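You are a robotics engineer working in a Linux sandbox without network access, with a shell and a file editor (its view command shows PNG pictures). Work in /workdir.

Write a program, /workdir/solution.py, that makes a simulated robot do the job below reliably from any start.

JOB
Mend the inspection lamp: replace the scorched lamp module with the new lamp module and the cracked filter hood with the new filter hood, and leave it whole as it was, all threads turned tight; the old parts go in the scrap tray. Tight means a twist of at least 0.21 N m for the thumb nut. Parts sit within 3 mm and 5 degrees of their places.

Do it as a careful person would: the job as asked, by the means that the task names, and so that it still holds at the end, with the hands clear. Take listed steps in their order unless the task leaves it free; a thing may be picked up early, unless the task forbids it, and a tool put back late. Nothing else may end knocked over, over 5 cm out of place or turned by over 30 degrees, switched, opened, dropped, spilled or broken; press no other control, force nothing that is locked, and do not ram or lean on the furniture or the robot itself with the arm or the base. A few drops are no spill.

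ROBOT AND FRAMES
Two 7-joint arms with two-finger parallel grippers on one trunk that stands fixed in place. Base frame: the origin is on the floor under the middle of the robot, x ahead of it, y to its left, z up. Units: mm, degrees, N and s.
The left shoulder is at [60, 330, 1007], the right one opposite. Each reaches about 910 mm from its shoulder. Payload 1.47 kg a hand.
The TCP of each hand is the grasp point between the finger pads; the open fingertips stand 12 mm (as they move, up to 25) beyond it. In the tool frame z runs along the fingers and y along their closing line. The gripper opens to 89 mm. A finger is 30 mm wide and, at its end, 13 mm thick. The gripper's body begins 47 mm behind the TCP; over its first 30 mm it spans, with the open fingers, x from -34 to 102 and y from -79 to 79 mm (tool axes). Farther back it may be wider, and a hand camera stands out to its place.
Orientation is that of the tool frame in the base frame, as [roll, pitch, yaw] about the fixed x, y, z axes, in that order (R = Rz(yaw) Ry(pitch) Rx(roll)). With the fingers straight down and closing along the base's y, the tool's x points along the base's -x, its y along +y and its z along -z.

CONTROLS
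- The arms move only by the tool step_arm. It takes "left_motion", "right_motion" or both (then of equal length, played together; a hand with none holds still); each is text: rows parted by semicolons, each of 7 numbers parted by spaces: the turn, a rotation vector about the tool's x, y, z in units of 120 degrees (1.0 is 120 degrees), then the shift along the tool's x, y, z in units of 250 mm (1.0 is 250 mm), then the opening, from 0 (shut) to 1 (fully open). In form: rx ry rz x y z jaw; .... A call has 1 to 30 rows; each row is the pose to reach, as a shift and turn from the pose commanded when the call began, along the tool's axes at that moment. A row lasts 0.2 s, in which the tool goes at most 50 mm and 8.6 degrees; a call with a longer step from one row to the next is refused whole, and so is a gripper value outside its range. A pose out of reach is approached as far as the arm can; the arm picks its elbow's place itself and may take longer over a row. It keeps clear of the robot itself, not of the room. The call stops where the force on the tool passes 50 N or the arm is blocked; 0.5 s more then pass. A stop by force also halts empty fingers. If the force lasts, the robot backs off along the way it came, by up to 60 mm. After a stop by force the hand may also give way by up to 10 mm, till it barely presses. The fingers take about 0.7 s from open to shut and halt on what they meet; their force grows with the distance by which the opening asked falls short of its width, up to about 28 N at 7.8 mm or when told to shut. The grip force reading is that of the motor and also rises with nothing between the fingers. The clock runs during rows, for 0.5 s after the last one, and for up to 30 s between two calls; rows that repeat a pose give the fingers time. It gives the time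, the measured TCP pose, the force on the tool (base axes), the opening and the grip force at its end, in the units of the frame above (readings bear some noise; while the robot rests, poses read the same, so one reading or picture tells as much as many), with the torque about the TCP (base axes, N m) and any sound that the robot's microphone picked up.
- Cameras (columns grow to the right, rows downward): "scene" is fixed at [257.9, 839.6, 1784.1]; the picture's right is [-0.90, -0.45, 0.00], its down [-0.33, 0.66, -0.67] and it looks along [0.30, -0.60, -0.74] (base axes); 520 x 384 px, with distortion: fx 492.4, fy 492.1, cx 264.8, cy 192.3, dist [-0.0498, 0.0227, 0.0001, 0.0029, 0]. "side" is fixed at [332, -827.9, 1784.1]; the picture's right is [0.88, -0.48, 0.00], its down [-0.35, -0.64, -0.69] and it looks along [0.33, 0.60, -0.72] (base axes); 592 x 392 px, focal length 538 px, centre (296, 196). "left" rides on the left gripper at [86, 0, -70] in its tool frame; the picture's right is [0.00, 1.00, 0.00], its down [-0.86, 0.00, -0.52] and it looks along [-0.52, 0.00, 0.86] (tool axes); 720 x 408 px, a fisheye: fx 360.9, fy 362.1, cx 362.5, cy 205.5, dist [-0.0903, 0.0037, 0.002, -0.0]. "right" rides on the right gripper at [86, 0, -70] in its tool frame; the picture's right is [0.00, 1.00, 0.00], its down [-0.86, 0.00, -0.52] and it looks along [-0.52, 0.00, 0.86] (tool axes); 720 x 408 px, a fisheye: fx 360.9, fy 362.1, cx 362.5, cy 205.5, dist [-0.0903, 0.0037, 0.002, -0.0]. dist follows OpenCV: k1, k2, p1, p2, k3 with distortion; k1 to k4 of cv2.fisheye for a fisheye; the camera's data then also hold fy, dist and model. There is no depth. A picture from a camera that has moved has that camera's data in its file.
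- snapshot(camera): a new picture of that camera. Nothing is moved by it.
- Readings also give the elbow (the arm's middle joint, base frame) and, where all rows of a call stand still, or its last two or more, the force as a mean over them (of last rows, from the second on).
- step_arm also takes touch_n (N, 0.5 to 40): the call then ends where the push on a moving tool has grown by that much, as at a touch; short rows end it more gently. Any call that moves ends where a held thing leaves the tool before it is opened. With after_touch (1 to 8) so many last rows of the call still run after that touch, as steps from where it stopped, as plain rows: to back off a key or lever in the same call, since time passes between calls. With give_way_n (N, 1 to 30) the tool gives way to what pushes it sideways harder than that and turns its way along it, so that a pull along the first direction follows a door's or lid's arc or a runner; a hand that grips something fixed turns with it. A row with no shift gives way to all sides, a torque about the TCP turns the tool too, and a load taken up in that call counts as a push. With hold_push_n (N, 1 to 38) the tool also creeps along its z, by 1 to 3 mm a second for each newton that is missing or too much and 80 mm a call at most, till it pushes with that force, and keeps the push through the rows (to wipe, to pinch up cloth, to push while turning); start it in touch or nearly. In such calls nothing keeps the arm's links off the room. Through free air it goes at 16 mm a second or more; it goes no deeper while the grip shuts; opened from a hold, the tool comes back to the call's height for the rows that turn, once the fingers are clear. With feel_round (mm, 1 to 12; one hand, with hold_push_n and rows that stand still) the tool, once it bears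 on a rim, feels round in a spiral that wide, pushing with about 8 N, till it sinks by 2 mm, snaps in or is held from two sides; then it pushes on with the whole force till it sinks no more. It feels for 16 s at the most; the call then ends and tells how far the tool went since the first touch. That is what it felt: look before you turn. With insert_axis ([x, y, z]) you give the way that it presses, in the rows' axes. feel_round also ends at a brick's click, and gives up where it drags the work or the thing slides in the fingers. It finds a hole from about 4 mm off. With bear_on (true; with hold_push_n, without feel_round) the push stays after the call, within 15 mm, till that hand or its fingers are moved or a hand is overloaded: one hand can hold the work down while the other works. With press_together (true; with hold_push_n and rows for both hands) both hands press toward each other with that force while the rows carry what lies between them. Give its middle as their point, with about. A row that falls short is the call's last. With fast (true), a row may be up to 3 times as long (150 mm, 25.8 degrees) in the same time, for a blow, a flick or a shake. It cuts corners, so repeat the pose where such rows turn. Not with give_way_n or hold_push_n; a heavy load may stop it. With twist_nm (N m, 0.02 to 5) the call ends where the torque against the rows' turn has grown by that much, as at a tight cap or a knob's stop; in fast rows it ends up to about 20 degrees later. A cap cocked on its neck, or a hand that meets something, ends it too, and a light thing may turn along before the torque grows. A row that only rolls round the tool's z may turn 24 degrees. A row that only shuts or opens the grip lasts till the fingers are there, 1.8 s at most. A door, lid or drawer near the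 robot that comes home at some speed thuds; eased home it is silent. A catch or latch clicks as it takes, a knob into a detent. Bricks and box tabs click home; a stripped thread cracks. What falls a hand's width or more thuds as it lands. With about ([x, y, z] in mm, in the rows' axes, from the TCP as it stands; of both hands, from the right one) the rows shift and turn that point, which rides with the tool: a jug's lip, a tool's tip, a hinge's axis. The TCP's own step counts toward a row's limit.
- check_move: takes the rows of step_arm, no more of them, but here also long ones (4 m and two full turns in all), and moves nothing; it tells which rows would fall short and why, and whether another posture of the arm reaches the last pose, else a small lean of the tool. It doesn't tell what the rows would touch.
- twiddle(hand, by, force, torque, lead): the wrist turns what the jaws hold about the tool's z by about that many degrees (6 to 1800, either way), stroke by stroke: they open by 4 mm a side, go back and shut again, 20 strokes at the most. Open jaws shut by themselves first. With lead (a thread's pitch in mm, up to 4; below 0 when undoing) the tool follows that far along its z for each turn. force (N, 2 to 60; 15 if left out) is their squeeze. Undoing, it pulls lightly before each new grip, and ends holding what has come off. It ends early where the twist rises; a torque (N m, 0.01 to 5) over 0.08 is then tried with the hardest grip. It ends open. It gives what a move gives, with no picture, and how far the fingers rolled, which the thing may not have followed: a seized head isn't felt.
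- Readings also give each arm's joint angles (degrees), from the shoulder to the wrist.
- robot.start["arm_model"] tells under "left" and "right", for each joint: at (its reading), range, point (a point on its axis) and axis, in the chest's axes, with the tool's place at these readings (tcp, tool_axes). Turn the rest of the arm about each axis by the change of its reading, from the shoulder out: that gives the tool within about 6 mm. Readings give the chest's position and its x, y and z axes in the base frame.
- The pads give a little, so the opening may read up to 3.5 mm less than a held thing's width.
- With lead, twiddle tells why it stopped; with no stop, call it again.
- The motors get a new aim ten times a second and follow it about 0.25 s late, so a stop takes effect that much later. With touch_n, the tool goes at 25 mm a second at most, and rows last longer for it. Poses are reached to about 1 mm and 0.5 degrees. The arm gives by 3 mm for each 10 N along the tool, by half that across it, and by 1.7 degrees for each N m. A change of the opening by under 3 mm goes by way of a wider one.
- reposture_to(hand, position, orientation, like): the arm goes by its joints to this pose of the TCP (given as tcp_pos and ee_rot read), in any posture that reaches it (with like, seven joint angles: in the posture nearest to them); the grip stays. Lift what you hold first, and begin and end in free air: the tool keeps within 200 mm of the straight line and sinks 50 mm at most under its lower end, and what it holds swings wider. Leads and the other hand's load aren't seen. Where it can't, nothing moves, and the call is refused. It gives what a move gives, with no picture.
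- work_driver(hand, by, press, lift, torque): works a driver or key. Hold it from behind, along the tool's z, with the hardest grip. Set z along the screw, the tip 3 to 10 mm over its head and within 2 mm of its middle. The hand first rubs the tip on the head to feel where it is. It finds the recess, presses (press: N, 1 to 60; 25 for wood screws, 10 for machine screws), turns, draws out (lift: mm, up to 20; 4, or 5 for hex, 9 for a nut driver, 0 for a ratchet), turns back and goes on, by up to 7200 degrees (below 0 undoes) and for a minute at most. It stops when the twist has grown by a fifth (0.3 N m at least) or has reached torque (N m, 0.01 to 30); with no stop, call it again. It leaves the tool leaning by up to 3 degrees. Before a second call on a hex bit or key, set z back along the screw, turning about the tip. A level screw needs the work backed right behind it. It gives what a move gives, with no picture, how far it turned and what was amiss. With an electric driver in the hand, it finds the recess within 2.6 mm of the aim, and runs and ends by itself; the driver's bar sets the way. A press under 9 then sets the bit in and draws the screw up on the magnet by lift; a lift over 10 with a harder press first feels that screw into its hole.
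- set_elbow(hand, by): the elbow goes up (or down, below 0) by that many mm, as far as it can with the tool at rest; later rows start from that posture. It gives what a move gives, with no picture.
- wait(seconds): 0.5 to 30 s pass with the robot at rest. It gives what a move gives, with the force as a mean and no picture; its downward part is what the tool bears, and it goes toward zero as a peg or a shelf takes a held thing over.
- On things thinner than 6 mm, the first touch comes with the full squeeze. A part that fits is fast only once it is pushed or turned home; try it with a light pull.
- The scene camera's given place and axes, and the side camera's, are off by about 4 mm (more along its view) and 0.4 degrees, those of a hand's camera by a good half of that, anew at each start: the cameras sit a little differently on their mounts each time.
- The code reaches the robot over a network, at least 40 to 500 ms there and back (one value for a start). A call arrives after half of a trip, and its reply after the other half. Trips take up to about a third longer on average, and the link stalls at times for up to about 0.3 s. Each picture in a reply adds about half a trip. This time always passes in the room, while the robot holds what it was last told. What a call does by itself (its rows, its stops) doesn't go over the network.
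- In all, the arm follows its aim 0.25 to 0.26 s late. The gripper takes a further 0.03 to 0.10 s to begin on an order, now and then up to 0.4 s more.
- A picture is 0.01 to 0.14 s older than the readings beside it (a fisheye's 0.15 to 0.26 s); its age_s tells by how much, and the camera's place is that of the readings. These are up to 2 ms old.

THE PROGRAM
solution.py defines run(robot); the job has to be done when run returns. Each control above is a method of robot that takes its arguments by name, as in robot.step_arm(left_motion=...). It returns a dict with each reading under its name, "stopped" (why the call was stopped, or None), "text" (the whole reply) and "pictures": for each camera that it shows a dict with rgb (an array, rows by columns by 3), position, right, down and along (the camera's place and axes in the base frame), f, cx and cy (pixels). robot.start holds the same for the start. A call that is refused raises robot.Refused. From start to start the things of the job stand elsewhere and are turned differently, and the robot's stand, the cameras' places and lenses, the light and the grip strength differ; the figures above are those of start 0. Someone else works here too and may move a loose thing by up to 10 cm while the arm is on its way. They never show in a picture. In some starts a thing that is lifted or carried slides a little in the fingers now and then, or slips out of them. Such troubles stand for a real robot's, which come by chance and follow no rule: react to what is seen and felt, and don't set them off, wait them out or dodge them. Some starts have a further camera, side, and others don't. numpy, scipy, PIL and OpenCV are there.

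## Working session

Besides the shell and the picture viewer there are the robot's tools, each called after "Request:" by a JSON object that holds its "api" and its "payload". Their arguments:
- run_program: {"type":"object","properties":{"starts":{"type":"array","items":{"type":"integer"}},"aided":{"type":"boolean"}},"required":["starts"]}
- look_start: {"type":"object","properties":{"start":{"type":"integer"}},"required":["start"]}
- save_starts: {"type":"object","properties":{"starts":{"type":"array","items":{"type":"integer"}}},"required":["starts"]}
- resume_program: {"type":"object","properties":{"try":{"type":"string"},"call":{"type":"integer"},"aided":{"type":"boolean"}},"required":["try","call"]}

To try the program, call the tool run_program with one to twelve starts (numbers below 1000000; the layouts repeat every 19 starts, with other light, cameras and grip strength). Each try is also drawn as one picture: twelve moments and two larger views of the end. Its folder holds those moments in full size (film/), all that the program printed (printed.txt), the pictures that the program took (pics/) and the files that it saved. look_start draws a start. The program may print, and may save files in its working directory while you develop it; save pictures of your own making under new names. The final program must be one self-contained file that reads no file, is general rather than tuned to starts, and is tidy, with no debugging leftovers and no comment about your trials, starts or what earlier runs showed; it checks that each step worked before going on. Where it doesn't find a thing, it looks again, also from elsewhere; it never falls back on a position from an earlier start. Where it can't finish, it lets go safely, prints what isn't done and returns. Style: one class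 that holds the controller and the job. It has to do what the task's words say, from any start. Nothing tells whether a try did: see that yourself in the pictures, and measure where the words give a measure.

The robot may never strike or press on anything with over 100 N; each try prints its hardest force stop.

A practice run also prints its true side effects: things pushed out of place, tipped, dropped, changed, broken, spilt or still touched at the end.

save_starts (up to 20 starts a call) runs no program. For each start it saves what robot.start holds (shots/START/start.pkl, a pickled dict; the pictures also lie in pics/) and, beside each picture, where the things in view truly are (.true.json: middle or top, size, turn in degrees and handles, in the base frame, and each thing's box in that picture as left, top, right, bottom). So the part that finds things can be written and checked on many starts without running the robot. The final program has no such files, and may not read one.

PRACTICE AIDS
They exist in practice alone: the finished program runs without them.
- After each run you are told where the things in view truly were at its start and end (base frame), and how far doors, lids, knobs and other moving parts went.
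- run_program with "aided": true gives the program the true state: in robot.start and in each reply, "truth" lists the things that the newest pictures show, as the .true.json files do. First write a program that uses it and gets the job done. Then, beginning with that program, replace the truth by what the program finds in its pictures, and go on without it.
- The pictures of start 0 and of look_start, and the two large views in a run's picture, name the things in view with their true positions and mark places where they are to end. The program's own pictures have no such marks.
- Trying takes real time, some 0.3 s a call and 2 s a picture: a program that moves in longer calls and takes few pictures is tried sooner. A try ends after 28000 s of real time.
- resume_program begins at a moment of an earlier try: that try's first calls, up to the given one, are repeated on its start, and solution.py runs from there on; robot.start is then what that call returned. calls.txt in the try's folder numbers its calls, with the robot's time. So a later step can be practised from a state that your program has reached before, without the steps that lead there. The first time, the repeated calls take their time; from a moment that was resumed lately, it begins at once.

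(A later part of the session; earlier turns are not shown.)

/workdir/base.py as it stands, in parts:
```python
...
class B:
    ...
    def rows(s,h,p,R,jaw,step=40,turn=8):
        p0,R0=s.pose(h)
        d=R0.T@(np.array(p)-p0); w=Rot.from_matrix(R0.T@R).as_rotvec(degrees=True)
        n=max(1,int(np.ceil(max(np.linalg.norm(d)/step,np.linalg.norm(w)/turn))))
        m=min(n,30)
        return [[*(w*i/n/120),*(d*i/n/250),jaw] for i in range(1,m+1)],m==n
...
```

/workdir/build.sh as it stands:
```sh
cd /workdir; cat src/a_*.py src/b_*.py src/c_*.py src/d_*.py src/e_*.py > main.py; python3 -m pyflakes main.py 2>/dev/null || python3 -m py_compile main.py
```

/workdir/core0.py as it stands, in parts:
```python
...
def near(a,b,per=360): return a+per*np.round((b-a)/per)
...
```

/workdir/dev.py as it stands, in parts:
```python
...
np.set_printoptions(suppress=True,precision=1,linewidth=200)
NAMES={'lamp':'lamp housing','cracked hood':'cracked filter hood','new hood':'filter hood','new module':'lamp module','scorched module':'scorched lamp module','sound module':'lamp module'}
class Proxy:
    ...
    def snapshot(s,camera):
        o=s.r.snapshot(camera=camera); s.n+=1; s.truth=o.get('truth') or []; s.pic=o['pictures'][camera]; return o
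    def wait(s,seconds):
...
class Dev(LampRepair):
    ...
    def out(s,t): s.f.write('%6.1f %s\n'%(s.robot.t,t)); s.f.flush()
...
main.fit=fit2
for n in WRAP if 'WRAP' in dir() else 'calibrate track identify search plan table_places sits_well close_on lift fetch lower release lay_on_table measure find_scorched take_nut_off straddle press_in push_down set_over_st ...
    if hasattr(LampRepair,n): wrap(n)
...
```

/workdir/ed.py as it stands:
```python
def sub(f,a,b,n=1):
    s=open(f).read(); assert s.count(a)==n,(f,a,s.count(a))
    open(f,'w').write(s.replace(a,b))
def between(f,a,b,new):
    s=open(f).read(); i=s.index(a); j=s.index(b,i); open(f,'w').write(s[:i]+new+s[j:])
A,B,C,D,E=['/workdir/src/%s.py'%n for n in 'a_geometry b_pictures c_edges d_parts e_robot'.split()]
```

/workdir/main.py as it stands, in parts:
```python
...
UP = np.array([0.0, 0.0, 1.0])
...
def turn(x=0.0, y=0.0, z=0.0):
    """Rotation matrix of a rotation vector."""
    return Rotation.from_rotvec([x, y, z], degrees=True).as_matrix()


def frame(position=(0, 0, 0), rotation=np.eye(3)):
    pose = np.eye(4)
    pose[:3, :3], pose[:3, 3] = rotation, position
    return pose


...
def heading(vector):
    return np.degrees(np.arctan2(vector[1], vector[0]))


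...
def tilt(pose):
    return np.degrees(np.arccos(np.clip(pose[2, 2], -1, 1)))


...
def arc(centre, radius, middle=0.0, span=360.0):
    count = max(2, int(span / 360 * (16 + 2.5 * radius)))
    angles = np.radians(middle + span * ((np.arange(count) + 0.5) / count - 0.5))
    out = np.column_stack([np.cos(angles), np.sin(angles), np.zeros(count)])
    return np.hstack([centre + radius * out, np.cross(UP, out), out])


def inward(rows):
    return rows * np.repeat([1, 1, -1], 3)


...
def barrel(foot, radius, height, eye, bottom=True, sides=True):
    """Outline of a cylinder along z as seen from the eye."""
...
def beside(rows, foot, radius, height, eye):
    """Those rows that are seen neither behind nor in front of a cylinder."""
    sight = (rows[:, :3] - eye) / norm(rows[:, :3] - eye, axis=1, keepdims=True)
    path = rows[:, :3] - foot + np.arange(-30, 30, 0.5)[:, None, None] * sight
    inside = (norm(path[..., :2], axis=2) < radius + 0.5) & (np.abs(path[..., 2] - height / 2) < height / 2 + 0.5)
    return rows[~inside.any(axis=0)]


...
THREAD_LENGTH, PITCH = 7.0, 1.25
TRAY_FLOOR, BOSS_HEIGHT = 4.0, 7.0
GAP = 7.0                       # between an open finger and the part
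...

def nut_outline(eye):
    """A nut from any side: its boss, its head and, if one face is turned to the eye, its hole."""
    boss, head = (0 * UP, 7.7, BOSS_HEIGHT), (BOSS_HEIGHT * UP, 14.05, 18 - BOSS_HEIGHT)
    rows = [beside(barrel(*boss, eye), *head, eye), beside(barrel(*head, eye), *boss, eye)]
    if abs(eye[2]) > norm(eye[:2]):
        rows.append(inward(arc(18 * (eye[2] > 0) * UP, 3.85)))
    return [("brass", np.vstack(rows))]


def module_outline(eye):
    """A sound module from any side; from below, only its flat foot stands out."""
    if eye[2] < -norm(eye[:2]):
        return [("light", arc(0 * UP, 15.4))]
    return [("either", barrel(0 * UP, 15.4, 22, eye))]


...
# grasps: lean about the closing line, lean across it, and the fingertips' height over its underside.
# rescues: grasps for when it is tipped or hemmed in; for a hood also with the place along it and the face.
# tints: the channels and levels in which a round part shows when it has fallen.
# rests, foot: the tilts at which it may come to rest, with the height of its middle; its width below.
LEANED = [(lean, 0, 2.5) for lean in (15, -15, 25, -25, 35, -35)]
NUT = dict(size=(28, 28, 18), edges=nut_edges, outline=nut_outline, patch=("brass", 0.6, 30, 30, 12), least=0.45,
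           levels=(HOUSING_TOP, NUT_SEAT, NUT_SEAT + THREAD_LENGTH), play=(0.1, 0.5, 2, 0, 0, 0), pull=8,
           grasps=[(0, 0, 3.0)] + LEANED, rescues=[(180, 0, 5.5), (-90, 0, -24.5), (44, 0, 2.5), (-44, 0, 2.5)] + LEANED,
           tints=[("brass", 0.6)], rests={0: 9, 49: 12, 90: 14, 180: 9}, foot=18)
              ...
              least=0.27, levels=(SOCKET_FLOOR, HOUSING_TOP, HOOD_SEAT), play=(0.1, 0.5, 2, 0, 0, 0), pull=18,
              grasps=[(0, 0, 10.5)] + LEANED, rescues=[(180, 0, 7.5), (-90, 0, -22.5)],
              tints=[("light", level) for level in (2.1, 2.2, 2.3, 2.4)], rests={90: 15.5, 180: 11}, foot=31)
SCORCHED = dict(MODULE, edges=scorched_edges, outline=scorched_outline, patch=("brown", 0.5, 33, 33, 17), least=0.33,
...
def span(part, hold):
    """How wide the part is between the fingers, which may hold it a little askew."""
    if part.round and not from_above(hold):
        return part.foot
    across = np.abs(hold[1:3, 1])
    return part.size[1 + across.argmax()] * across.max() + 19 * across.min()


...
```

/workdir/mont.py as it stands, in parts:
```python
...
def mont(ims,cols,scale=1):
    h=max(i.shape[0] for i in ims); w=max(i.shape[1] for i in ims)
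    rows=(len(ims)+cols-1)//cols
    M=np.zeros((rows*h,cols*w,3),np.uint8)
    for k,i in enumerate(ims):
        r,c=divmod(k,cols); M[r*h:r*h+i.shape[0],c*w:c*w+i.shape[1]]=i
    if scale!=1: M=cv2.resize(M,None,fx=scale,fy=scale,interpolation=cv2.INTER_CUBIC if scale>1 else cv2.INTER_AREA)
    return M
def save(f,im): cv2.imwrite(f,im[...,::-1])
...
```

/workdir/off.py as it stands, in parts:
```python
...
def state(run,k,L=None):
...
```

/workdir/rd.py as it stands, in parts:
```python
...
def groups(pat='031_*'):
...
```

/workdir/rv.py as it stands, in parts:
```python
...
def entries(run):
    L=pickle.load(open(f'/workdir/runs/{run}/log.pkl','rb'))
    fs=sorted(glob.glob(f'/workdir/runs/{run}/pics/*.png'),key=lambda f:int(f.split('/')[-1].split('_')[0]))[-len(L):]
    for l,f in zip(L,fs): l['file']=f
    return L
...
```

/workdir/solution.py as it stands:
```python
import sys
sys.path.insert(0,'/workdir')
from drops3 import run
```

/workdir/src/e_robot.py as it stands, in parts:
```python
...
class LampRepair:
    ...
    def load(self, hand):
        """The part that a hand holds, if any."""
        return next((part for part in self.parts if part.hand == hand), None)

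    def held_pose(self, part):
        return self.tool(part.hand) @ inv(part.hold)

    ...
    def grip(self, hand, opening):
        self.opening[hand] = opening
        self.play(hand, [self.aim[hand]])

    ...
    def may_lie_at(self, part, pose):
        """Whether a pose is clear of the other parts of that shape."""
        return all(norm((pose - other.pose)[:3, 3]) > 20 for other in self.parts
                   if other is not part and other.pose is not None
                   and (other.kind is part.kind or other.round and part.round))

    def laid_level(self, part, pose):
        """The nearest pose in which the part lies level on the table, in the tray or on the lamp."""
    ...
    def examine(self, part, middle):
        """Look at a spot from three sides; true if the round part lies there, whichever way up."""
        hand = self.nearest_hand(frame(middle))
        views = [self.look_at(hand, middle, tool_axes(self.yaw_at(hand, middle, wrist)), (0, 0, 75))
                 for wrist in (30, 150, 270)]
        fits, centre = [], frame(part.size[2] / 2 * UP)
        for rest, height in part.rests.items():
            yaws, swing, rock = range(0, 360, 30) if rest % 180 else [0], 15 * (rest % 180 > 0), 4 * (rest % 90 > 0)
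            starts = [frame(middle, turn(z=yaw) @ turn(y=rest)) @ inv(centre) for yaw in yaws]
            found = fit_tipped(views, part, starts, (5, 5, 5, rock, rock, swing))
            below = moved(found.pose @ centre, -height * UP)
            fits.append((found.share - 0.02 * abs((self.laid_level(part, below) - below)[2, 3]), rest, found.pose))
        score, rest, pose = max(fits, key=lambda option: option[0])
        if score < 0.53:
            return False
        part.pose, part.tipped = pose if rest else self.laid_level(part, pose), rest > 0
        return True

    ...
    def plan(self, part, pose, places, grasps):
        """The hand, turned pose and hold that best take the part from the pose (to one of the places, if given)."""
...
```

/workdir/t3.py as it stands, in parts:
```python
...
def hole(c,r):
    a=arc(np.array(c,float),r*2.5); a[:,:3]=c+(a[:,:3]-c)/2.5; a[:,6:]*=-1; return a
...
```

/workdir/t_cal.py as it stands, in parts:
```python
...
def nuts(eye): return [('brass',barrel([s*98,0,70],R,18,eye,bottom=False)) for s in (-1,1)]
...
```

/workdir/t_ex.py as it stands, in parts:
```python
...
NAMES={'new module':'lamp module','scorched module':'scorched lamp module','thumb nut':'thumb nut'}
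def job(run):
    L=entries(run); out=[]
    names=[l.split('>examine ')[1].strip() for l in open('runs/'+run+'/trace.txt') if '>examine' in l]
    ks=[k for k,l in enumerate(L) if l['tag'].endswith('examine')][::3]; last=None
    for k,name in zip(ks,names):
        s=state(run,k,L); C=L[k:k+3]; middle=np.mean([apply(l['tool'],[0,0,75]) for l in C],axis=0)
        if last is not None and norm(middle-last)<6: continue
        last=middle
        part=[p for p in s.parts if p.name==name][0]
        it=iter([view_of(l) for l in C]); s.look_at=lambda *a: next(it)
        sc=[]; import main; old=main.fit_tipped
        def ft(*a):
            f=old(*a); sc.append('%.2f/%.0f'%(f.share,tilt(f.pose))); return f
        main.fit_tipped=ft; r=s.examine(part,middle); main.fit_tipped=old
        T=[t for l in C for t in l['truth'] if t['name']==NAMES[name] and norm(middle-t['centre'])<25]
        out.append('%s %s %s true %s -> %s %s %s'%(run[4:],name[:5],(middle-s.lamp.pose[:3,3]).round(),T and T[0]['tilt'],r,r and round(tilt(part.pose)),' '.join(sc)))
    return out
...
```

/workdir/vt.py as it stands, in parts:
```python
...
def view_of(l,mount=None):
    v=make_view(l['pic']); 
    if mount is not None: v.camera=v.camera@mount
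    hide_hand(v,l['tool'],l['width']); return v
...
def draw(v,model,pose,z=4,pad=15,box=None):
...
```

```bash
cd /workdir && python - <<'E'
s=open('t_ex.py').read()
s=s.replace("        if last is not None","        near=[t for l in C for t in l['truth'] if t['name']==NAMES[name] and norm(middle[:2]-t['centre'][:2])<20]; middle[2]=near[0]['centre'][2]+2 if near else s.table+10\n        if last is not None")
s=s.replace("        out.append(","        if T or r or max(float(x[:4]) for x in sc)>.38: out.append(")
open('t_ex.py','w').write(s)
E
OMP_NUM_THREADS=1 timeout 570 python t_ex.py 032 034 | sed 's/start//'
```

```text
10 new m [ 78. -44.  14.] true 180 -> True 180 0.28/90 0.70/180
10 scorc [145.  71.  19.] true 90 -> True 90 0.79/90 0.26/180
16 thumb [-113.  -11.   12.] true 180 -> True 180 0.48/0 0.61/33 0.56/90 0.74/180
16 thumb [161. 147.  12.] true 180 -> True 180 0.63/0 0.59/27 0.54/90 0.67/180
2 thumb [-105.   60.   18.] true 90 -> True 90 0.33/0 0.51/45 0.76/90 0.32/180
2 thumb [-22. 157.  12.] true 0 -> True 0 0.74/0 0.65/16 0.55/90 0.58/180
2 thumb [-181.  -63.   12.] true 180 -> True 180 0.55/0 0.65/32 0.59/90 0.72/180
2 new m [  1. -48.  52.] true 0 -> False False 0.48/90 0.52/180
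2 new m [ 200. -119.   19.] true 90 -> True 90 0.68/90 0.34/180
3 thumb [138.   0.  15.] true 49 -> True 52 0.49/0 0.95/52 0.55/90 0.44/180
3 new m [109.  66.  13.] true 180 -> True 180 0.30/90 0.71/180
3 new m [-103.  -53.   13.] true 180 -> True 180 0.27/90 0.64/180
3 thumb [-168.  -28.   11.] true 180 -> True 180 0.60/0 0.70/31 0.59/90 0.71/180
3 thumb [-141.  -22.   11.] true 0 -> True 0 0.77/0 0.68/27 0.58/90 0.64/180
3 thumb [-172.  -74.   11.] true 180 -> True 180 0.57/0 0.60/26 0.60/90 0.70/180
3 thumb [-175.  -80.   11.] true 180 -> True 180 0.57/0 0.65/28 0.59/90 0.71/180
11 thumb [-148.   54.   12.] true 0 -> True 0 0.81/0 0.72/19 0.53/90 0.63/180
11 thumb [-135.   17.   18.] true 90 -> True 90 0.35/0 0.51/54 0.85/90 0.33/180
11 thumb [-120.   21.   12.] true 0 -> True 0 0.87/0 0.75/8 0.54/90 0.67/180
11 thumb [-175.   27.   12.] true 180 -> True 180 0.57/0 0.56/22 0.56/90 0.70/180
11 thumb [-139.   20.   12.] true 0 -> True 0 0.86/0 0.78/7 0.53/90 0.65/180
11 thumb [-110.  -40.   12.] true 0 -> True 0 0.89/0 0.79/8 0.52/90 0.64/180
11 thumb [-127.    1.   12.] true 0 -> True 0 0.89/0 0.83/6 0.55/90 0.66/180
11 new m [163.  54.  10.] true 180 -> True 180 0.11/90 0.80/180
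16 thumb [-60.  -9.  12.] true 180 -> True 180 0.63/0 0.58/35 0.58/90 0.75/180
16 thumb [-100.    2.   12.] true 0 -> True 0 0.87/0 0.78/7 0.60/90 0.66/180
16 thumb [-62.  47.  12.] true 180 -> True 180 0.56/0 0.59/40 0.51/90 0.74/180
16 thumb [-100.   41.   12.] true 0 -> True 0 0.84/0 0.75/8 0.56/90 0.64/180
16 thumb [ 17. -20.  85.] true 56 -> True 60 0.25/0 0.74/60 0.43/90 0.25/180
16 thumb [-99. -19.  12.] true 0 -> True 0 0.88/0 0.84/6 0.56/90 0.66/180
16 new m [104.  31.  14.] true 180 -> True 180 0.28/90 0.78/180
16 new m [-76.  37.  19.] true 90 -> True 90 0.79/90 0.33/180
2 new m [-97. -37.  14.] true 180 -> True 180 0.25/90 0.69/180
2 new m [134.  21.  14.] true 180 -> True 180 0.28/90 0.61/180
3 thumb [57. -0. 15.] true 23 -> True 26 0.46/0 0.75/26 0.44/90 0.42/180
3 thumb [61. -1. 15.] true 23 -> True 28 0.46/0 0.76/28 0.43/90 0.38/180
3 thumb [56. -1. 15.] true 23 -> True 27 0.46/0 0.73/27 0.45/90 0.39/180
3 thumb [61. -1. 15.] true 23 -> True 27 0.39/0 0.76/27 0.43/90 0.39/180
3 thumb [55. -1. 15.] true 23 -> True 27 0.41/0 0.73/27 0.40/90 0.38/180
8 thumb [-162.   33.   12.] true 180 -> True 180 0.64/0 0.65/28 0.55/90 0.72/180
8 thumb [-140.   40.   12.] true 0 -> True 0 0.80/0 0.82/7 0.55/90 0.64/180
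8 thumb [ 17. -97.  82.] true 0 -> False False 0.09/0 0.15/54 0.53/90 0.09/180
8 new m [-132.   19.   14.] true 180 -> True 180 0.30/90 0.73/180
```

```bash
cd /workdir && cat > e1.py <<'E'
from ed import *
sub(D,'''    """A nut from any side: its boss, its head and, if one face is turned to the eye, its hole."""''','''    """A nut from any side: its boss, its head and, if one face is turned to the eye, its hole and near rims."""''')
sub(D,'''    if abs(eye[2]) > norm(eye[:2]):
        rows.append(inward(arc(18 * (eye[2] > 0) * UP, 3.85)))
    return [("brass", np.vstack(rows))]
''','''    rims = []
    if abs(eye[2]) > norm(eye[:2]):
        rows.append(inward(arc(18 * (eye[2] > 0) * UP, 3.85)))
        rims = [(18 * UP, 14.05)] if eye[2] > 0 else [boss[:2], head[:2]]
    return [("brass", np.vstack(rows))] + [("either", arc(*rim, heading(eye), 150)) for rim in rims]
''')
sub(E,'''laid_level(part, below) - below)[2, 3]), rest, found.pose))
        score, rest, pose = max(fits, key=lambda option: option[0])
        if score < 0.53:
            return False
        part.pose, part.tipped = pose if rest else self.laid_level(part, pose), rest > 0
''','''laid_level(part, below) - below)[2, 3]), found.pose))
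        score, pose = max(fits, key=lambda option: option[0])
        if score < 0.53:
            return False
        part.tipped = tilt(pose) > 15
        part.pose = pose if part.tipped else self.laid_level(part, pose)
''')
E
python e1.py && bash build.sh && sed -i "s/        if last is not None and/        if name!='thumb nut' or not near: continue\n        if last is not None and/" t_ex.py && OMP_NUM_THREADS=1 timeout 570 python t_ex.py 032 034 | sed 's/start//;s/thumb//'
```

```text
16  [-113.  -11.   12.] true 180 -> True 180 0.57/0 0.60/37 0.56/90 0.62/180
16  [161. 147.  12.] true 180 -> True 180 0.60/0 0.54/31 0.54/90 0.62/180
2  [-105.   60.   18.] true 90 -> True 90 0.28/0 0.50/46 0.76/90 0.31/180
2  [-22. 157.  12.] true 0 -> True 0 0.76/0 0.62/21 0.55/90 0.58/180
2  [-181.  -63.   12.] true 180 -> True 180 0.63/0 0.70/29 0.59/90 0.66/180
3  [138.   0.  15.] true 49 -> True 50 0.43/0 0.86/50 0.55/90 0.38/180
3  [-168.  -28.   11.] true 180 -> True 180 0.65/0 0.70/25 0.59/90 0.67/180
3  [-141.  -22.   11.] true 0 -> True 0 0.77/0 0.68/8 0.58/90 0.61/180
3  [-172.  -74.   11.] true 180 -> True 180 0.58/0 0.59/43 0.60/90 0.64/180
3  [-175.  -80.   11.] true 180 -> True 180 0.62/0 0.66/33 0.59/90 0.64/180
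11  [-148.   54.   12.] true 0 -> True 0 0.80/0 0.75/20 0.53/90 0.57/180
11  [-135.   17.   18.] true 90 -> True 90 0.35/0 0.50/54 0.85/90 0.34/180
11  [-120.   21.   12.] true 0 -> True 0 0.82/0 0.74/9 0.54/90 0.60/180
11  [-175.   27.   12.] true 180 -> True 180 0.63/0 0.61/53 0.56/90 0.64/180
11  [-139.   20.   12.] true 0 -> True 0 0.81/0 0.79/6 0.53/90 0.58/180
11  [-110.  -40.   12.] true 0 -> True 0 0.83/0 0.78/8 0.52/90 0.58/180
11  [-127.    1.   12.] true 0 -> True 0 0.84/0 0.81/6 0.55/90 0.58/180
16  [-60.  -9.  12.] true 180 -> True 180 0.61/0 0.65/29 0.58/90 0.65/180
16  [-100.    2.   12.] true 0 -> True 0 0.85/0 0.82/7 0.60/90 0.60/180
16  [-62.  47.  12.] true 180 -> True 180 0.61/0 0.62/29 0.51/90 0.65/180
16  [-100.   41.   12.] true 0 -> True 0 0.82/0 0.78/8 0.56/90 0.56/180
16  [ 17. -20.  85.] true 56 -> True 60 0.21/0 0.70/60 0.43/90 0.24/180
16  [-99. -19.  12.] true 0 -> True 0 0.82/0 0.80/9 0.56/90 0.58/180

3  [57. -0. 15.] true 23 -> True 26 0.38/0 0.75/26 0.44/90 0.34/180
8  [-162.   33.   12.] true 180 -> True 180 0.65/0 0.67/29 0.55/90 0.64/180
8  [-140.   40.   12.] true 0 -> True 0 0.80/0 0.79/7 0.55/90 0.59/180
8  [ 17. -97.  82.] true 0 -> False False 0.09/0 0.40/32 0.53/90 0.08/180
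```

```bash
cd /workdir && cat > t.py <<'E'
from rd import *
G=[g for g in groups() if g[1]=='thumb nut']
def model(rb,hb,hole,rims,rh=14.05):
    def f(eye):
        boss, head = (0 * UP, rb, hb), (hb * UP, rh, 18 - hb)
        rows = [beside(barrel(*boss, eye), *head, eye), beside(barrel(*head, eye), *boss, eye)]
        r=[]
        if abs(eye[2]) > norm(eye[:2]):
            if hole: rows.append(inward(arc(18 * (eye[2] > 0) * UP, hole)))
            r=[("either",arc(z*UP,rr,heading(eye),150)) for z,rr in rims]
        return [("brass", np.vstack(rows))]+r
    return f
S=[([view_of(l) for l in C[:3]],frame(t['centre'],turn(y=180))@frame(-9*UP)) for run,name,t,D,C in G if t['tilt']==180]
def sc(m):
    F=[fit(v,m,p,(5,5,5,0,0,0),5) for v,p in S]
    return '%.2f n%.0f dz %.1f'%(np.mean([f.share for f in F]),np.mean([f.count for f in F]),np.mean([f.pose[2,3]-p[2,3] for f,(v,p) in zip(F,S)]))
for hb in (6,7,8,9): print('hb',hb,sc(model(8.5,hb,3.85,[])))
for hole in (0,3.4,3.85,4.3,4.8): print('hole',hole,sc(model(8.5,7,hole,[])))
for rb in (7.7,8.2,8.6,9): print('rb',rb,sc(model(rb,7,3.85,[(0,rb)])))
for hb in (6,7,8): print('head rim',hb,sc(model(8.5,hb,3.85,[(hb,13.8)])))
v,p=S[0]; m=model(8.5,7,3.85,[(0,8.5),(7,13.8)]); f=fit(v,m,p,(5,5,5,0,0,0),5)
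save('v/t.png',mont([draw(x,m,f.pose,z=5,pad=6) for x in v],3))
E
python t.py
```

```text
hb 6 0.73 n190 dz 0.1
hb 7 0.73 n191 dz 0.8
hb 8 0.73 n191 dz 1.6
hb 9 0.71 n186 dz 2.6
hole 0 0.80 n149 dz 1.2
hole 3.4 0.68 n175 dz 1.4
hole 3.85 0.73 n191 dz 0.8
hole 4.3 0.80 n211 dz 0.5
hole 4.8 0.72 n195 dz 1.0
rb 7.7 0.65 n197 dz 0.6
rb 8.2 0.71 n218 dz 0.4
rb 8.6 0.75 n230 dz 0.6
rb 9 0.75 n231 dz 0.9
head rim 6 0.73 n235 dz 0.1
head rim 7 0.73 n237 dz 0.8
head rim 8 0.73 n236 dz 1.7
```

View /workdir/v/t.png

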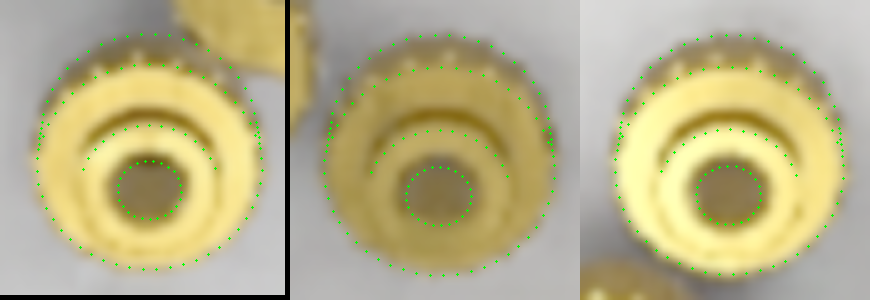

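```bash
cd /workdir && cat > e1.py <<'E'
from ed import *
between(D,"def nut_outline(eye):","def module_outline",'''def nut_outline(eye):
    """A nut from any side: its boss, its head and, if one face is turned to the eye, its hole and near rims."""
    boss, head = (0 * UP, 8.8, BOSS_HEIGHT), (BOSS_HEIGHT * UP, 14.05, 18 - BOSS_HEIGHT)
    rows, rims = [beside(barrel(*boss, eye), *head, eye), beside(barrel(*head, eye), *boss, eye)], []
    if abs(eye[2]) > norm(eye[:2]):
        rows.append(inward(arc(18 * UP, 3.85) if eye[2] > 0 else arc(0 * UP, 4.3)))
        rims = [(18 * UP, 14.05)] if eye[2] > 0 else [boss[:2], head[:2]]
    return [("brass", np.vstack(rows))] + [("either", arc(*rim, heading(eye), 150)) for rim in rims]


''')
sub(D,"BOSS_HEIGHT = 4.0, 7.0","BOSS_HEIGHT = 4.0, 6.5")
E
python e1.py && bash build.sh && OMP_NUM_THREADS=1 timeout 570 python t_ex.py 032 034 | sed 's/start//;s/thumb//'
```

```text
16  [-113.  -11.   12.] true 180 -> True 180 0.56/0 0.54/49 0.56/90 0.73/180
16  [161. 147.  12.] true 180 -> True 180 0.57/0 0.64/26 0.51/90 0.75/180
2  [-105.   60.   18.] true 90 -> True 90 0.28/0 0.47/47 0.66/90 0.30/180
2  [-22. 157.  12.] true 0 -> True 0 0.74/0 0.61/20 0.53/90 0.52/180
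2  [-181.  -63.   12.] true 180 -> True 180 0.62/0 0.67/29 0.54/90 0.76/180
3  [138.   0.  15.] true 49 -> True 51 0.41/0 0.73/51 0.51/90 0.36/180
3  [-168.  -28.   11.] true 180 -> True 180 0.63/0 0.68/29 0.56/90 0.77/180
3  [-141.  -22.   11.] true 0 -> True 0 0.77/0 0.66/9 0.54/90 0.61/180
3  [-172.  -74.   11.] true 180 -> True 180 0.56/0 0.56/23 0.58/90 0.74/180
3  [-175.  -80.   11.] true 180 -> True 180 0.61/0 0.61/35 0.59/90 0.75/180
11  [-148.   54.   12.] true 0 -> True 0 0.76/0 0.73/21 0.53/90 0.57/180
11  [-135.   17.   18.] true 90 -> True 90 0.37/0 0.52/55 0.71/90 0.35/180
11  [-120.   21.   12.] true 0 -> True 0 0.82/0 0.76/22 0.50/90 0.58/180
11  [-175.   27.   12.] true 180 -> True 180 0.62/0 0.56/56 0.54/90 0.79/180
11  [-139.   20.   12.] true 0 -> True 0 0.82/0 0.74/8 0.55/90 0.56/180
11  [-110.  -40.   12.] true 0 -> True 0 0.83/0 0.79/8 0.54/90 0.57/180
11  [-127.    1.   12.] true 0 -> True 0 0.85/0 0.66/12 0.56/90 0.59/180
16  [-60.  -9.  12.] true 180 -> True 180 0.60/0 0.57/29 0.55/90 0.80/180
16  [-100.    2.   12.] true 0 -> True 0 0.83/0 0.82/8 0.56/90 0.56/180
16  [-62.  47.  12.] true 180 -> True 180 0.60/0 0.61/29 0.54/90 0.80/180
16  [-100.   41.   12.] true 0 -> True 0 0.79/0 0.67/19 0.56/90 0.54/180
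16  [ 17. -20.  85.] true 56 -> True 60 0.21/0 0.60/60 0.41/90 0.21/180
16  [-99. -19.  12.] true 0 -> True 0 0.80/0 0.78/8 0.54/90 0.56/180

3  [57. -0. 15.] true 23 -> True 26 0.37/0 0.74/26 0.45/90 0.30/180
8  [-162.   33.   12.] true 180 -> True 180 0.64/0 0.67/29 0.55/90 0.76/180
8  [-140.   40.   12.] true 0 -> True 0 0.77/0 0.77/8 0.51/90 0.56/180
8  [ 17. -97.  82.] true 0 -> False False 0.07/0 0.40/32 0.50/90 0.09/180
```

```bash
cd /workdir && cat > e1.py <<'E'
from ed import *
sub(D,"boss, head = (0 * UP, 8.8, BOSS_HEIGHT)","boss, head = (0 * UP, 7.9, BOSS_HEIGHT)")
sub(D,"[boss[:2], head[:2]]","[(0 * UP, 8.8), head[:2]]")
sub(D,"BOSS_HEIGHT = 4.0, 6.5","BOSS_HEIGHT = 4.0, 7.0")
E
python e1.py && bash build.sh && OMP_NUM_THREADS=1 timeout 570 python t_ex.py 032 034 | sed 's/start//;s/thumb//' | grep -v 'true 0 -> True 0'
```

```text
16  [-113.  -11.   12.] true 180 -> True 180 0.57/0 0.56/42 0.58/90 0.72/180
16  [161. 147.  12.] true 180 -> True 180 0.60/0 0.67/27 0.53/90 0.73/180
2  [-105.   60.   18.] true 90 -> True 90 0.28/0 0.51/46 0.76/90 0.28/180
2  [-181.  -63.   12.] true 180 -> True 180 0.63/0 0.67/29 0.61/90 0.78/180
3  [138.   0.  15.] true 49 -> True 50 0.43/0 0.87/50 0.54/90 0.37/180
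3  [-168.  -28.   11.] true 180 -> True 180 0.65/0 0.68/32 0.56/90 0.77/180
3  [-172.  -74.   11.] true 180 -> True 180 0.58/0 0.58/44 0.59/90 0.75/180
3  [-175.  -80.   11.] true 180 -> True 180 0.62/0 0.65/33 0.57/90 0.76/180
11  [-135.   17.   18.] true 90 -> True 90 0.35/0 0.50/54 0.85/90 0.33/180
11  [-175.   27.   12.] true 180 -> True 180 0.63/0 0.60/28 0.57/90 0.78/180
16  [-60.  -9.  12.] true 180 -> True 180 0.61/0 0.65/30 0.59/90 0.80/180
16  [-62.  47.  12.] true 180 -> True 180 0.61/0 0.64/30 0.51/90 0.76/180
16  [ 17. -20.  85.] true 56 -> True 60 0.21/0 0.69/60 0.44/90 0.23/180

3  [57. -0. 15.] true 23 -> True 26 0.38/0 0.75/26 0.43/90 0.30/180
8  [-162.   33.   12.] true 180 -> True 180 0.65/0 0.66/30 0.56/90 0.76/180
8  [ 17. -97.  82.] true 0 -> False False 0.09/0 0.44/31 0.51/90 0.10/180
```

```bash
cd /workdir && cat > e1.py <<'E'
from ed import *
sub(D,"""LEANED = [(lean, 0, 2.5) for lean in (15, -15, 25, -25, 35, -35)]
""","""LEANED = [(lean, 0, 2.5) for lean in (15, -15, 25, -25, 35, -35)]
AWKWARD = [*product((0, 15, -15, 25, -25), [0], [2.5], (0, 6, -6)), *product((35, -35, 44, -44), [0], [2.5])]
""")
sub(D,"rescues=[(180, 0, 5.5), (-90, 0, -24.5), (44, 0, 2.5), (-44, 0, 2.5)] + LEANED,","rescues=[*product([180], [0], [5.5], (0, 6, -6)), (-90, 0, -24.5), *AWKWARD],")
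sub(D,"grasps=[(0, 0, 10.5)] + LEANED, rescues=[(180, 0, 7.5), (-90, 0, -22.5)],","grasps=[(0, 0, 10.5)] + LEANED,\n              rescues=[*product([180], [0], [7.5], (0, 6, -6)), (-90, 0, -22.5), *AWKWARD],")
sub(D,"# rescues: grasps for when it is tipped or hemmed in; for a hood also with the place along it and the face.","# rescues: grasps for when it is tipped or hemmed in, also with the place along it and the face.")
sub(E,"        if score < 0.53:\n","        if score < 0.53 or not self.may_lie_at(part, pose):\n")
E
python e1.py && bash build.sh && cat > t.py <<'E'
from off import *
run='034_start3'; L=entries(run)
k=[k for k,l in enumerate(L) if l['tag'].endswith('examine')][0]
s=state(run,k,L); part=s.nuts[1]; C=L[k:k+3]
it=iter([view_of(l) for l in C]); s.look_at=lambda *a: next(it)
print(s.examine(part,np.array([584,15,752.])),tilt(part.pose),part.pose[:3,2])
def show(r): return r and (r[0],r[2][:3,3],np.degrees(np.arcsin(r[2][[0,1],2])).round())
t=time.time(); print(show(s.plan(part,part.pose,None,part.rescues)),time.time()-t)
for dx in (-54,54):
  for dy in (-90,0,60):
    for flip in (0,180):
        part.pose=frame(s.lamp.pose[:3,3]+[dx,dy,9],turn(y=flip))@frame(-9*UP); part.tipped=flip>0
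        print(dx,dy,flip,show(s.plan(part,part.pose,None,part.rescues)))
E
python t.py
```

```text
True 26.261871907797214 [ 0.4 -0.   0.9]
('right', array([ 1. ,  0. , 30.7]), array([15.,  0.])) 0.13606834411621094
-54 -90 0 ('left', array([-11. ,   0. ,  30.7]), array([15.,  0.]))
-54 -90 180 ('left', array([  6. ,   0. , -19.7]), array([-0.,  0.]))
-54 0 0 ('right', array([-6. ,  0. , 27.7]), array([0., 0.]))
-54 0 180 ('right', array([  6. ,   0. , -19.7]), array([-0.,  0.]))
-54 60 0 ('right', array([-6. ,  0. , 27.7]), array([0., 0.]))
-54 60 180 ('right', array([  6. ,   0. , -19.7]), array([-0.,  0.]))
54 -90 0 None
54 -90 180 None
54 0 0 ('right', array([ 6. ,  0. , 27.7]), array([0., 0.]))
54 0 180 ('right', array([ -6. ,   0. , -19.7]), array([-0.,  0.]))
54 60 0 ('left', array([-6. ,  0. , 27.7]), array([0., 0.]))
54 60 180 ('left', array([  6. ,   0. , -19.7]), array([-0.,  0.]))
```

```bash
cd /workdir && cat > drops4.py <<'E'
# dev scenario: the whole job, with parts let go at random points of their carries
import sys; sys.path.insert(0,'/workdir')
from dev import *
class Droppy(Dev):
    def play(s,hand,poses,**o):
        part=s.load(hand)
        if part and not o and len(poses)>2 and not {'hand_over','set_upright'}&set(s.stack) and poses[0][2,3]>s.table+140:
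            s.count[part.name]=s.count.get(part.name,0)+1
            if s.count[part.name] in s.when.get(part.name,()):
                k=s.rng.integers(1,len(poses)); Dev.play(s,hand,poses[:k])
                pose=s.held_pose(part); h=part.hand; part.hand=None
                s.grip(hand,span(part,part.hold)+8); s.grip(hand,0); part.hand=h
                s.out('DROP'); print('DROP',part.name,(pose[:3,3]-s.lamp.pose[:3,3]).round(),'t=%.0f'%s.robot.t,end='; ')
                poses=poses[k:]
        return Dev.play(s,hand,poses,**o)
def run(robot):
    s=Droppy(robot); s.rng=r=np.random.default_rng(int(abs(robot.start['pictures']['scene']['rgb'].sum()))+1); s.count={}
    s.when={'thumb nut':set(r.integers(1,13,3))}
    for n in r.choice(['cracked hood','new hood','new module','scorched module'],2,replace=False): s.when[n]={r.integers(1,5)}
    try: s.run()
    except Exception: print(traceback.format_exc()[-900:]); s.out(traceback.format_exc())
    finally: pickle.dump(s.log,open('log.pkl','wb')); print('time',s.robot.t)
E
printf "import sys\nsys.path.insert(0,'/workdir')\nfrom drops4 import run\n" > solution.py; cp -r src src_035
```

```text
(no output)
```

Request:
{"api": "run_program", "payload": {"starts": [1,4,5,6,9,13], "aided": true}}

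```text
start 1: the program ran to its end; ended at 1083 s after 635 calls; force stops 0; side effects: none; picture: runs/035_start1/film.png
truly, at the start (base frame, mm): filter hood middle [666.0, 180.0, 751.0], turned 14.0 degrees; lamp module middle [560.0, 24.0, 751.0], turned -129.0 degrees; thumb nut middle [580.0, -37.0, 819.0], turned -90.0 degrees; thumb nut middle [580.0, -233.0, 819.0], turned -90.0 degrees; cracked filter hood middle [580.0, -135.0, 799.0], turned -90.0 degrees; tray top [601.0, -406.0, 744.0], turned -80.0 degrees; blue last forepart middle [546.0, 345.0, 751.0], turned -180.0 degrees; lamp housing middle [580.0, -135.0, 782.0], turned -90.0 degrees; scrap tray middle [601.0, -406.0, 752.0], turned -80.0 degrees
truly, at the end (base frame, mm): filter hood middle [580.0, -134.0, 799.0], turned 90.0 degrees; lamp module middle [580.0, -135.0, 789.0], turned -109.0 degrees; thumb nut middle [580.0, -37.0, 819.0], turned 132.0 degrees; thumb nut middle [580.0, -233.0, 819.0], turned 34.0 degrees; scorched lamp module middle [594.0, -365.0, 755.0], turned -110.0 degrees; cracked filter hood middle [604.0, -421.0, 755.0], turned 10.0 degrees; tray top [601.0, -406.0, 744.0], turned -80.0 degrees; green last forepart middle [552.0, 520.0, 751.0], turned -180.0 degrees; blue last forepart middle [546.0, 345.0, 751.0], turned -180.0 degrees; yellow last heel middle [629.0, 435.0, 774.0], turned -180.0 degrees; scrap tray middle [601.0, -406.0, 752.0], turned -80.0 degrees
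DROP cracked hood [-21. -67. 128.] t=378; the cracked hood has slipped out of the right hand
the thumb nut is not where it was
DROP thumb nut [-59. -99. 143.] t=876; the thumb nut has slipped out of the right hand
the lamp is mended
time 1082.9

start 4: the program ran to its end; ended at 1362 s after 781 calls; force stops 0; side effects: none; picture: runs/035_start4/film.png
truly, at the start (base frame, mm): filter hood middle [591.0, 325.0, 751.0], turned -6.0 degrees; lamp module middle [737.0, 132.0, 751.0], turned -85.0 degrees; thumb nut middle [630.0, 113.0, 819.0], turned -90.0 degrees; thumb nut middle [630.0, -83.0, 819.0], turned -90.0 degrees; cracked filter hood middle [630.0, 15.0, 799.0], turned -90.0 degrees; tray top [680.0, -254.0, 744.0], turned -90.0 degrees; lamp housing middle [630.0, 15.0, 782.0], turned -90.0 degrees; scrap tray middle [680.0, -254.0, 752.0], turned -90.0 degrees; blue last forepart middle [596.0, 495.0, 751.0], turned -180.0 degrees
truly, at the end (base frame, mm): filter hood middle [630.0, 15.0, 799.0], turned -90.0 degrees; lamp module middle [630.0, 15.0, 789.0], turned 127.0 degrees; thumb nut middle [630.0, 113.0, 819.0], turned -67.0 degrees; thumb nut middle [630.0, -83.0, 819.0], turned 30.0 degrees; scorched lamp module middle [681.0, -293.0, 755.0], turned -89.0 degrees; cracked filter hood middle [680.0, -238.0, 755.0], turned -180.0 degrees; tray top [680.0, -254.0, 744.0], turned -90.0 degrees; blue last forepart middle [596.0, 495.0, 751.0], turned -180.0 degrees
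DROP scorched module [ -29. -114.  118.] t=441; the scorched module has slipped out of the right hand
the new module is not where it was
DROP thumb nut [ -77. -102.  129.] t=869; the thumb nut has slipped out of the right hand
DROP thumb nut [-79. -56. 129.] t=1035; the thumb nut has slipped out of the right hand
the lamp is mended
time 1362.0

start 5: the program ran to its end; ended at 731 s after 378 calls; force stops 0; side effects: ul led old on the floor; ul led old was dropped, not set down; picture: runs/035_start5/film.png
truly, at the start (base frame, mm): filter hood middle [574.0, 324.0, 751.0], turned -94.0 degrees; lamp module middle [690.0, 161.0, 751.0], turned -2.0 degrees; thumb nut middle [580.0, 163.0, 819.0], turned -90.0 degrees; thumb nut middle [580.0, -33.0, 819.0], turned -90.0 degrees; cracked filter hood middle [580.0, 65.0, 799.0], turned -90.0 degrees; tray top [644.0, -181.0, 744.0], turned -92.0 degrees; lamp housing middle [580.0, 65.0, 782.0], turned -90.0 degrees; scrap tray middle [644.0, -181.0, 752.0], turned -92.0 degrees
truly, at the end (base frame, mm): filter hood middle [574.0, 324.0, 751.0], turned -94.0 degrees; lamp module middle [580.0, 117.0, 789.0], turned -90.0 degrees; lamp module middle [690.0, 161.0, 751.0], turned -2.0 degrees; lamp module middle [580.0, 13.0, 789.0], turned -90.0 degrees; thumb nut middle [482.0, 166.0, 749.0], turned 177.0 degrees; thumb nut middle [481.0, -34.0, 749.0], turned 165.0 degrees; scorched lamp module middle [529.0, 142.0, 11.0], turned -89.0 degrees; cracked filter hood middle [645.0, -166.0, 755.0], turned -2.0 degrees; tray top [644.0, -181.0, 744.0], turned -92.0 degrees; blue last forepart middle [546.0, 545.0, 751.0], turned -180.0 degrees; yellow last heel middle [629.0,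 635.0, 774.0], turned -180.0 degrees
DROP scorched module [-19. -89. 118.] t=498; the scorched module has slipped out of the right hand
cannot go on: the scorched module is nowhere to be seen
not done: put the scorched module in the tray; fit the new module; fit the new hood; put a thumb nut on and tighten it; put a thumb nut on and tighten it; check the finished work
time 730.4

start 6: the program ran to its end; ended at 1003 s after 478 calls; force stops 0; side effects: ul nut0 on the floor; picture: runs/035_start6/film.png
truly, at the start (base frame, mm): filter hood middle [644.0, 123.0, 751.0], turned 6.0 degrees; lamp module middle [513.0, 224.0, 751.0], turned -140.0 degrees; thumb nut middle [630.0, 13.0, 819.0], turned -90.0 degrees; thumb nut middle [630.0, -183.0, 819.0], turned -90.0 degrees; cracked filter hood middle [630.0, -85.0, 799.0], turned -90.0 degrees; tray top [645.0, -355.0, 744.0], turned -92.0 degrees; lamp housing middle [630.0, -85.0, 782.0], turned -90.0 degrees; blue last forepart middle [596.0, 395.0, 751.0], turned -180.0 degrees; scrap tray middle [645.0, -355.0, 752.0], turned -92.0 degrees
truly, at the end (base frame, mm): filter hood middle [631.0, -84.0, 799.0], turned 90.0 degrees; lamp module middle [630.0, -85.0, 789.0], turned -124.0 degrees; thumb nut middle [1083.0, 713.0, 9.0], turned -64.0 degrees; thumb nut middle [531.0, -185.0, 749.0], turned -178.0 degrees; scorched lamp module middle [646.0, -314.0, 755.0], turned -122.0 degrees; cracked filter hood middle [645.0, -371.0, 755.0], turned 178.0 degrees; tray top [645.0, -355.0, 744.0], turned -92.0 degrees; blue last forepart middle [596.0, 395.0, 751.0], turned -180.0 degrees; green last forepart middle [602.0, 570.0, 751.0], turned -180.0 degrees; yellow last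 heel middle [679.0, 485.0, 774.0], turned -180.0 degrees; scrap tray middle [645.0, -355.0, 752.0], turned -92.0 degrees
DROP thumb nut [-37. -30. 143.] t=729; the thumb nut has slipped out of the right hand
cannot go on: the thumb nut is nowhere to be seen
not done: put a thumb nut on and tighten it; put a thumb nut on and tighten it; check the finished work
time 1003.1

start 9: the program ran to its end; ended at 1064 s after 569 calls; force stops 0; side effects: none; picture: runs/035_start9/film.png
truly, at the start (base frame, mm): filter hood middle [648.0, 262.0, 751.0], turned 111.0 degrees; lamp module middle [443.0, 111.0, 751.0], turned -23.0 degrees; thumb nut middle [530.0, 63.0, 819.0], turned -90.0 degrees; thumb nut middle [530.0, -133.0, 819.0], turned -90.0 degrees; cracked filter hood middle [530.0, -35.0, 799.0], turned -90.0 degrees; tray top [526.0, -290.0, 744.0], turned -98.0 degrees; lamp housing middle [530.0, -35.0, 782.0], turned -90.0 degrees; scrap tray middle [526.0, -290.0, 752.0], turned -98.0 degrees
truly, at the end (base frame, mm): filter hood middle [529.0, -34.0, 799.0], turned 90.0 degrees; lamp module middle [529.0, -34.0, 789.0], turned -68.0 degrees; thumb nut middle [529.0, 64.0, 819.0], turned -88.0 degrees; thumb nut middle [529.0, -132.0, 819.0], turned 148.0 degrees; scorched lamp module middle [473.0, -311.0, 755.0], turned -130.0 degrees; cracked filter hood middle [528.0, -273.0, 755.0], turned -9.0 degrees; tray top [526.0, -290.0, 744.0], turned -98.0 degrees; blue last forepart middle [496.0, 445.0, 751.0], turned -180.0 degrees; yellow last heel middle [579.0, 535.0, 774.0], turned -180.0 degrees; green last forepart middle [501.0, 620.0, 751.0], turned -180.0 degrees; scrap tray middle [526.0, -290.0, 752.0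], turned -98.0 degrees; orange instep block middle [655.0, 445.0, 763.0], turned -180.0 degrees; yellow instep block middle [659.0, 530.0, 763.0], turned -180.0 degrees
DROP scorched module [ -58. -270.  118.] t=476; the scorched module has slipped out of the right hand
DROP thumb nut [-77.  71. 130.] t=625; the thumb nut has slipped out of the left hand
the lamp is mended
time 1064.0

start 13: the program ran to its end; ended at 1241 s after 692 calls; force stops 0; side effects: none; picture: runs/035_start13/film.png
truly, at the start (base frame, mm): filter hood middle [467.0, 220.0, 751.0], turned 8.0 degrees; lamp module middle [718.0, 56.0, 751.0], turned -166.0 degrees; thumb nut middle [530.0, 63.0, 819.0], turned -90.0 degrees; thumb nut middle [530.0, -133.0, 819.0], turned -90.0 degrees; cracked filter hood middle [530.0, -35.0, 799.0], turned -90.0 degrees; tray top [597.0, -274.0, 744.0], turned -85.0 degrees; lamp housing middle [530.0, -35.0, 782.0], turned -90.0 degrees; scrap tray middle [597.0, -274.0, 752.0], turned -85.0 degrees
truly, at the end (base frame, mm): filter hood middle [530.0, -36.0, 799.0], turned -90.0 degrees; lamp module middle [530.0, -36.0, 789.0], turned 164.0 degrees; thumb nut middle [530.0, 62.0, 819.0], turned -95.0 degrees; thumb nut middle [530.0, -134.0, 819.0], turned -73.0 degrees; scorched lamp module middle [569.0, -312.0, 755.0], turned -116.0 degrees; cracked filter hood middle [597.0, -254.0, 755.0], turned -176.0 degrees; tray top [597.0, -272.0, 744.0], turned -86.0 degrees; blue last forepart middle [496.0, 445.0, 751.0], turned -180.0 degrees; yellow last heel middle [579.0, 535.0, 774.0], turned -180.0 degrees; green last forepart middle [501.0, 620.0, 751.0], turned -180.0 degrees; scrap tray middle [597.0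, -272.0, 752.0], turned -86.0 degrees; orange instep block middle [655.0, 445.0, 763.0], turned -180.0 degrees; yellow instep block middle [659.0, 530.0, 763.0], turned -180.0 degrees
DROP thumb nut [-52. -98. 122.] t=354; the thumb nut has slipped out of the right hand
DROP cracked hood [ -99. -345.  237.] t=532; the cracked hood has slipped out of the right hand
DROP thumb nut [-21.  36. 145.] t=1017; the thumb nut has slipped out of the left hand
the lamp is mended
time 1241.0
```

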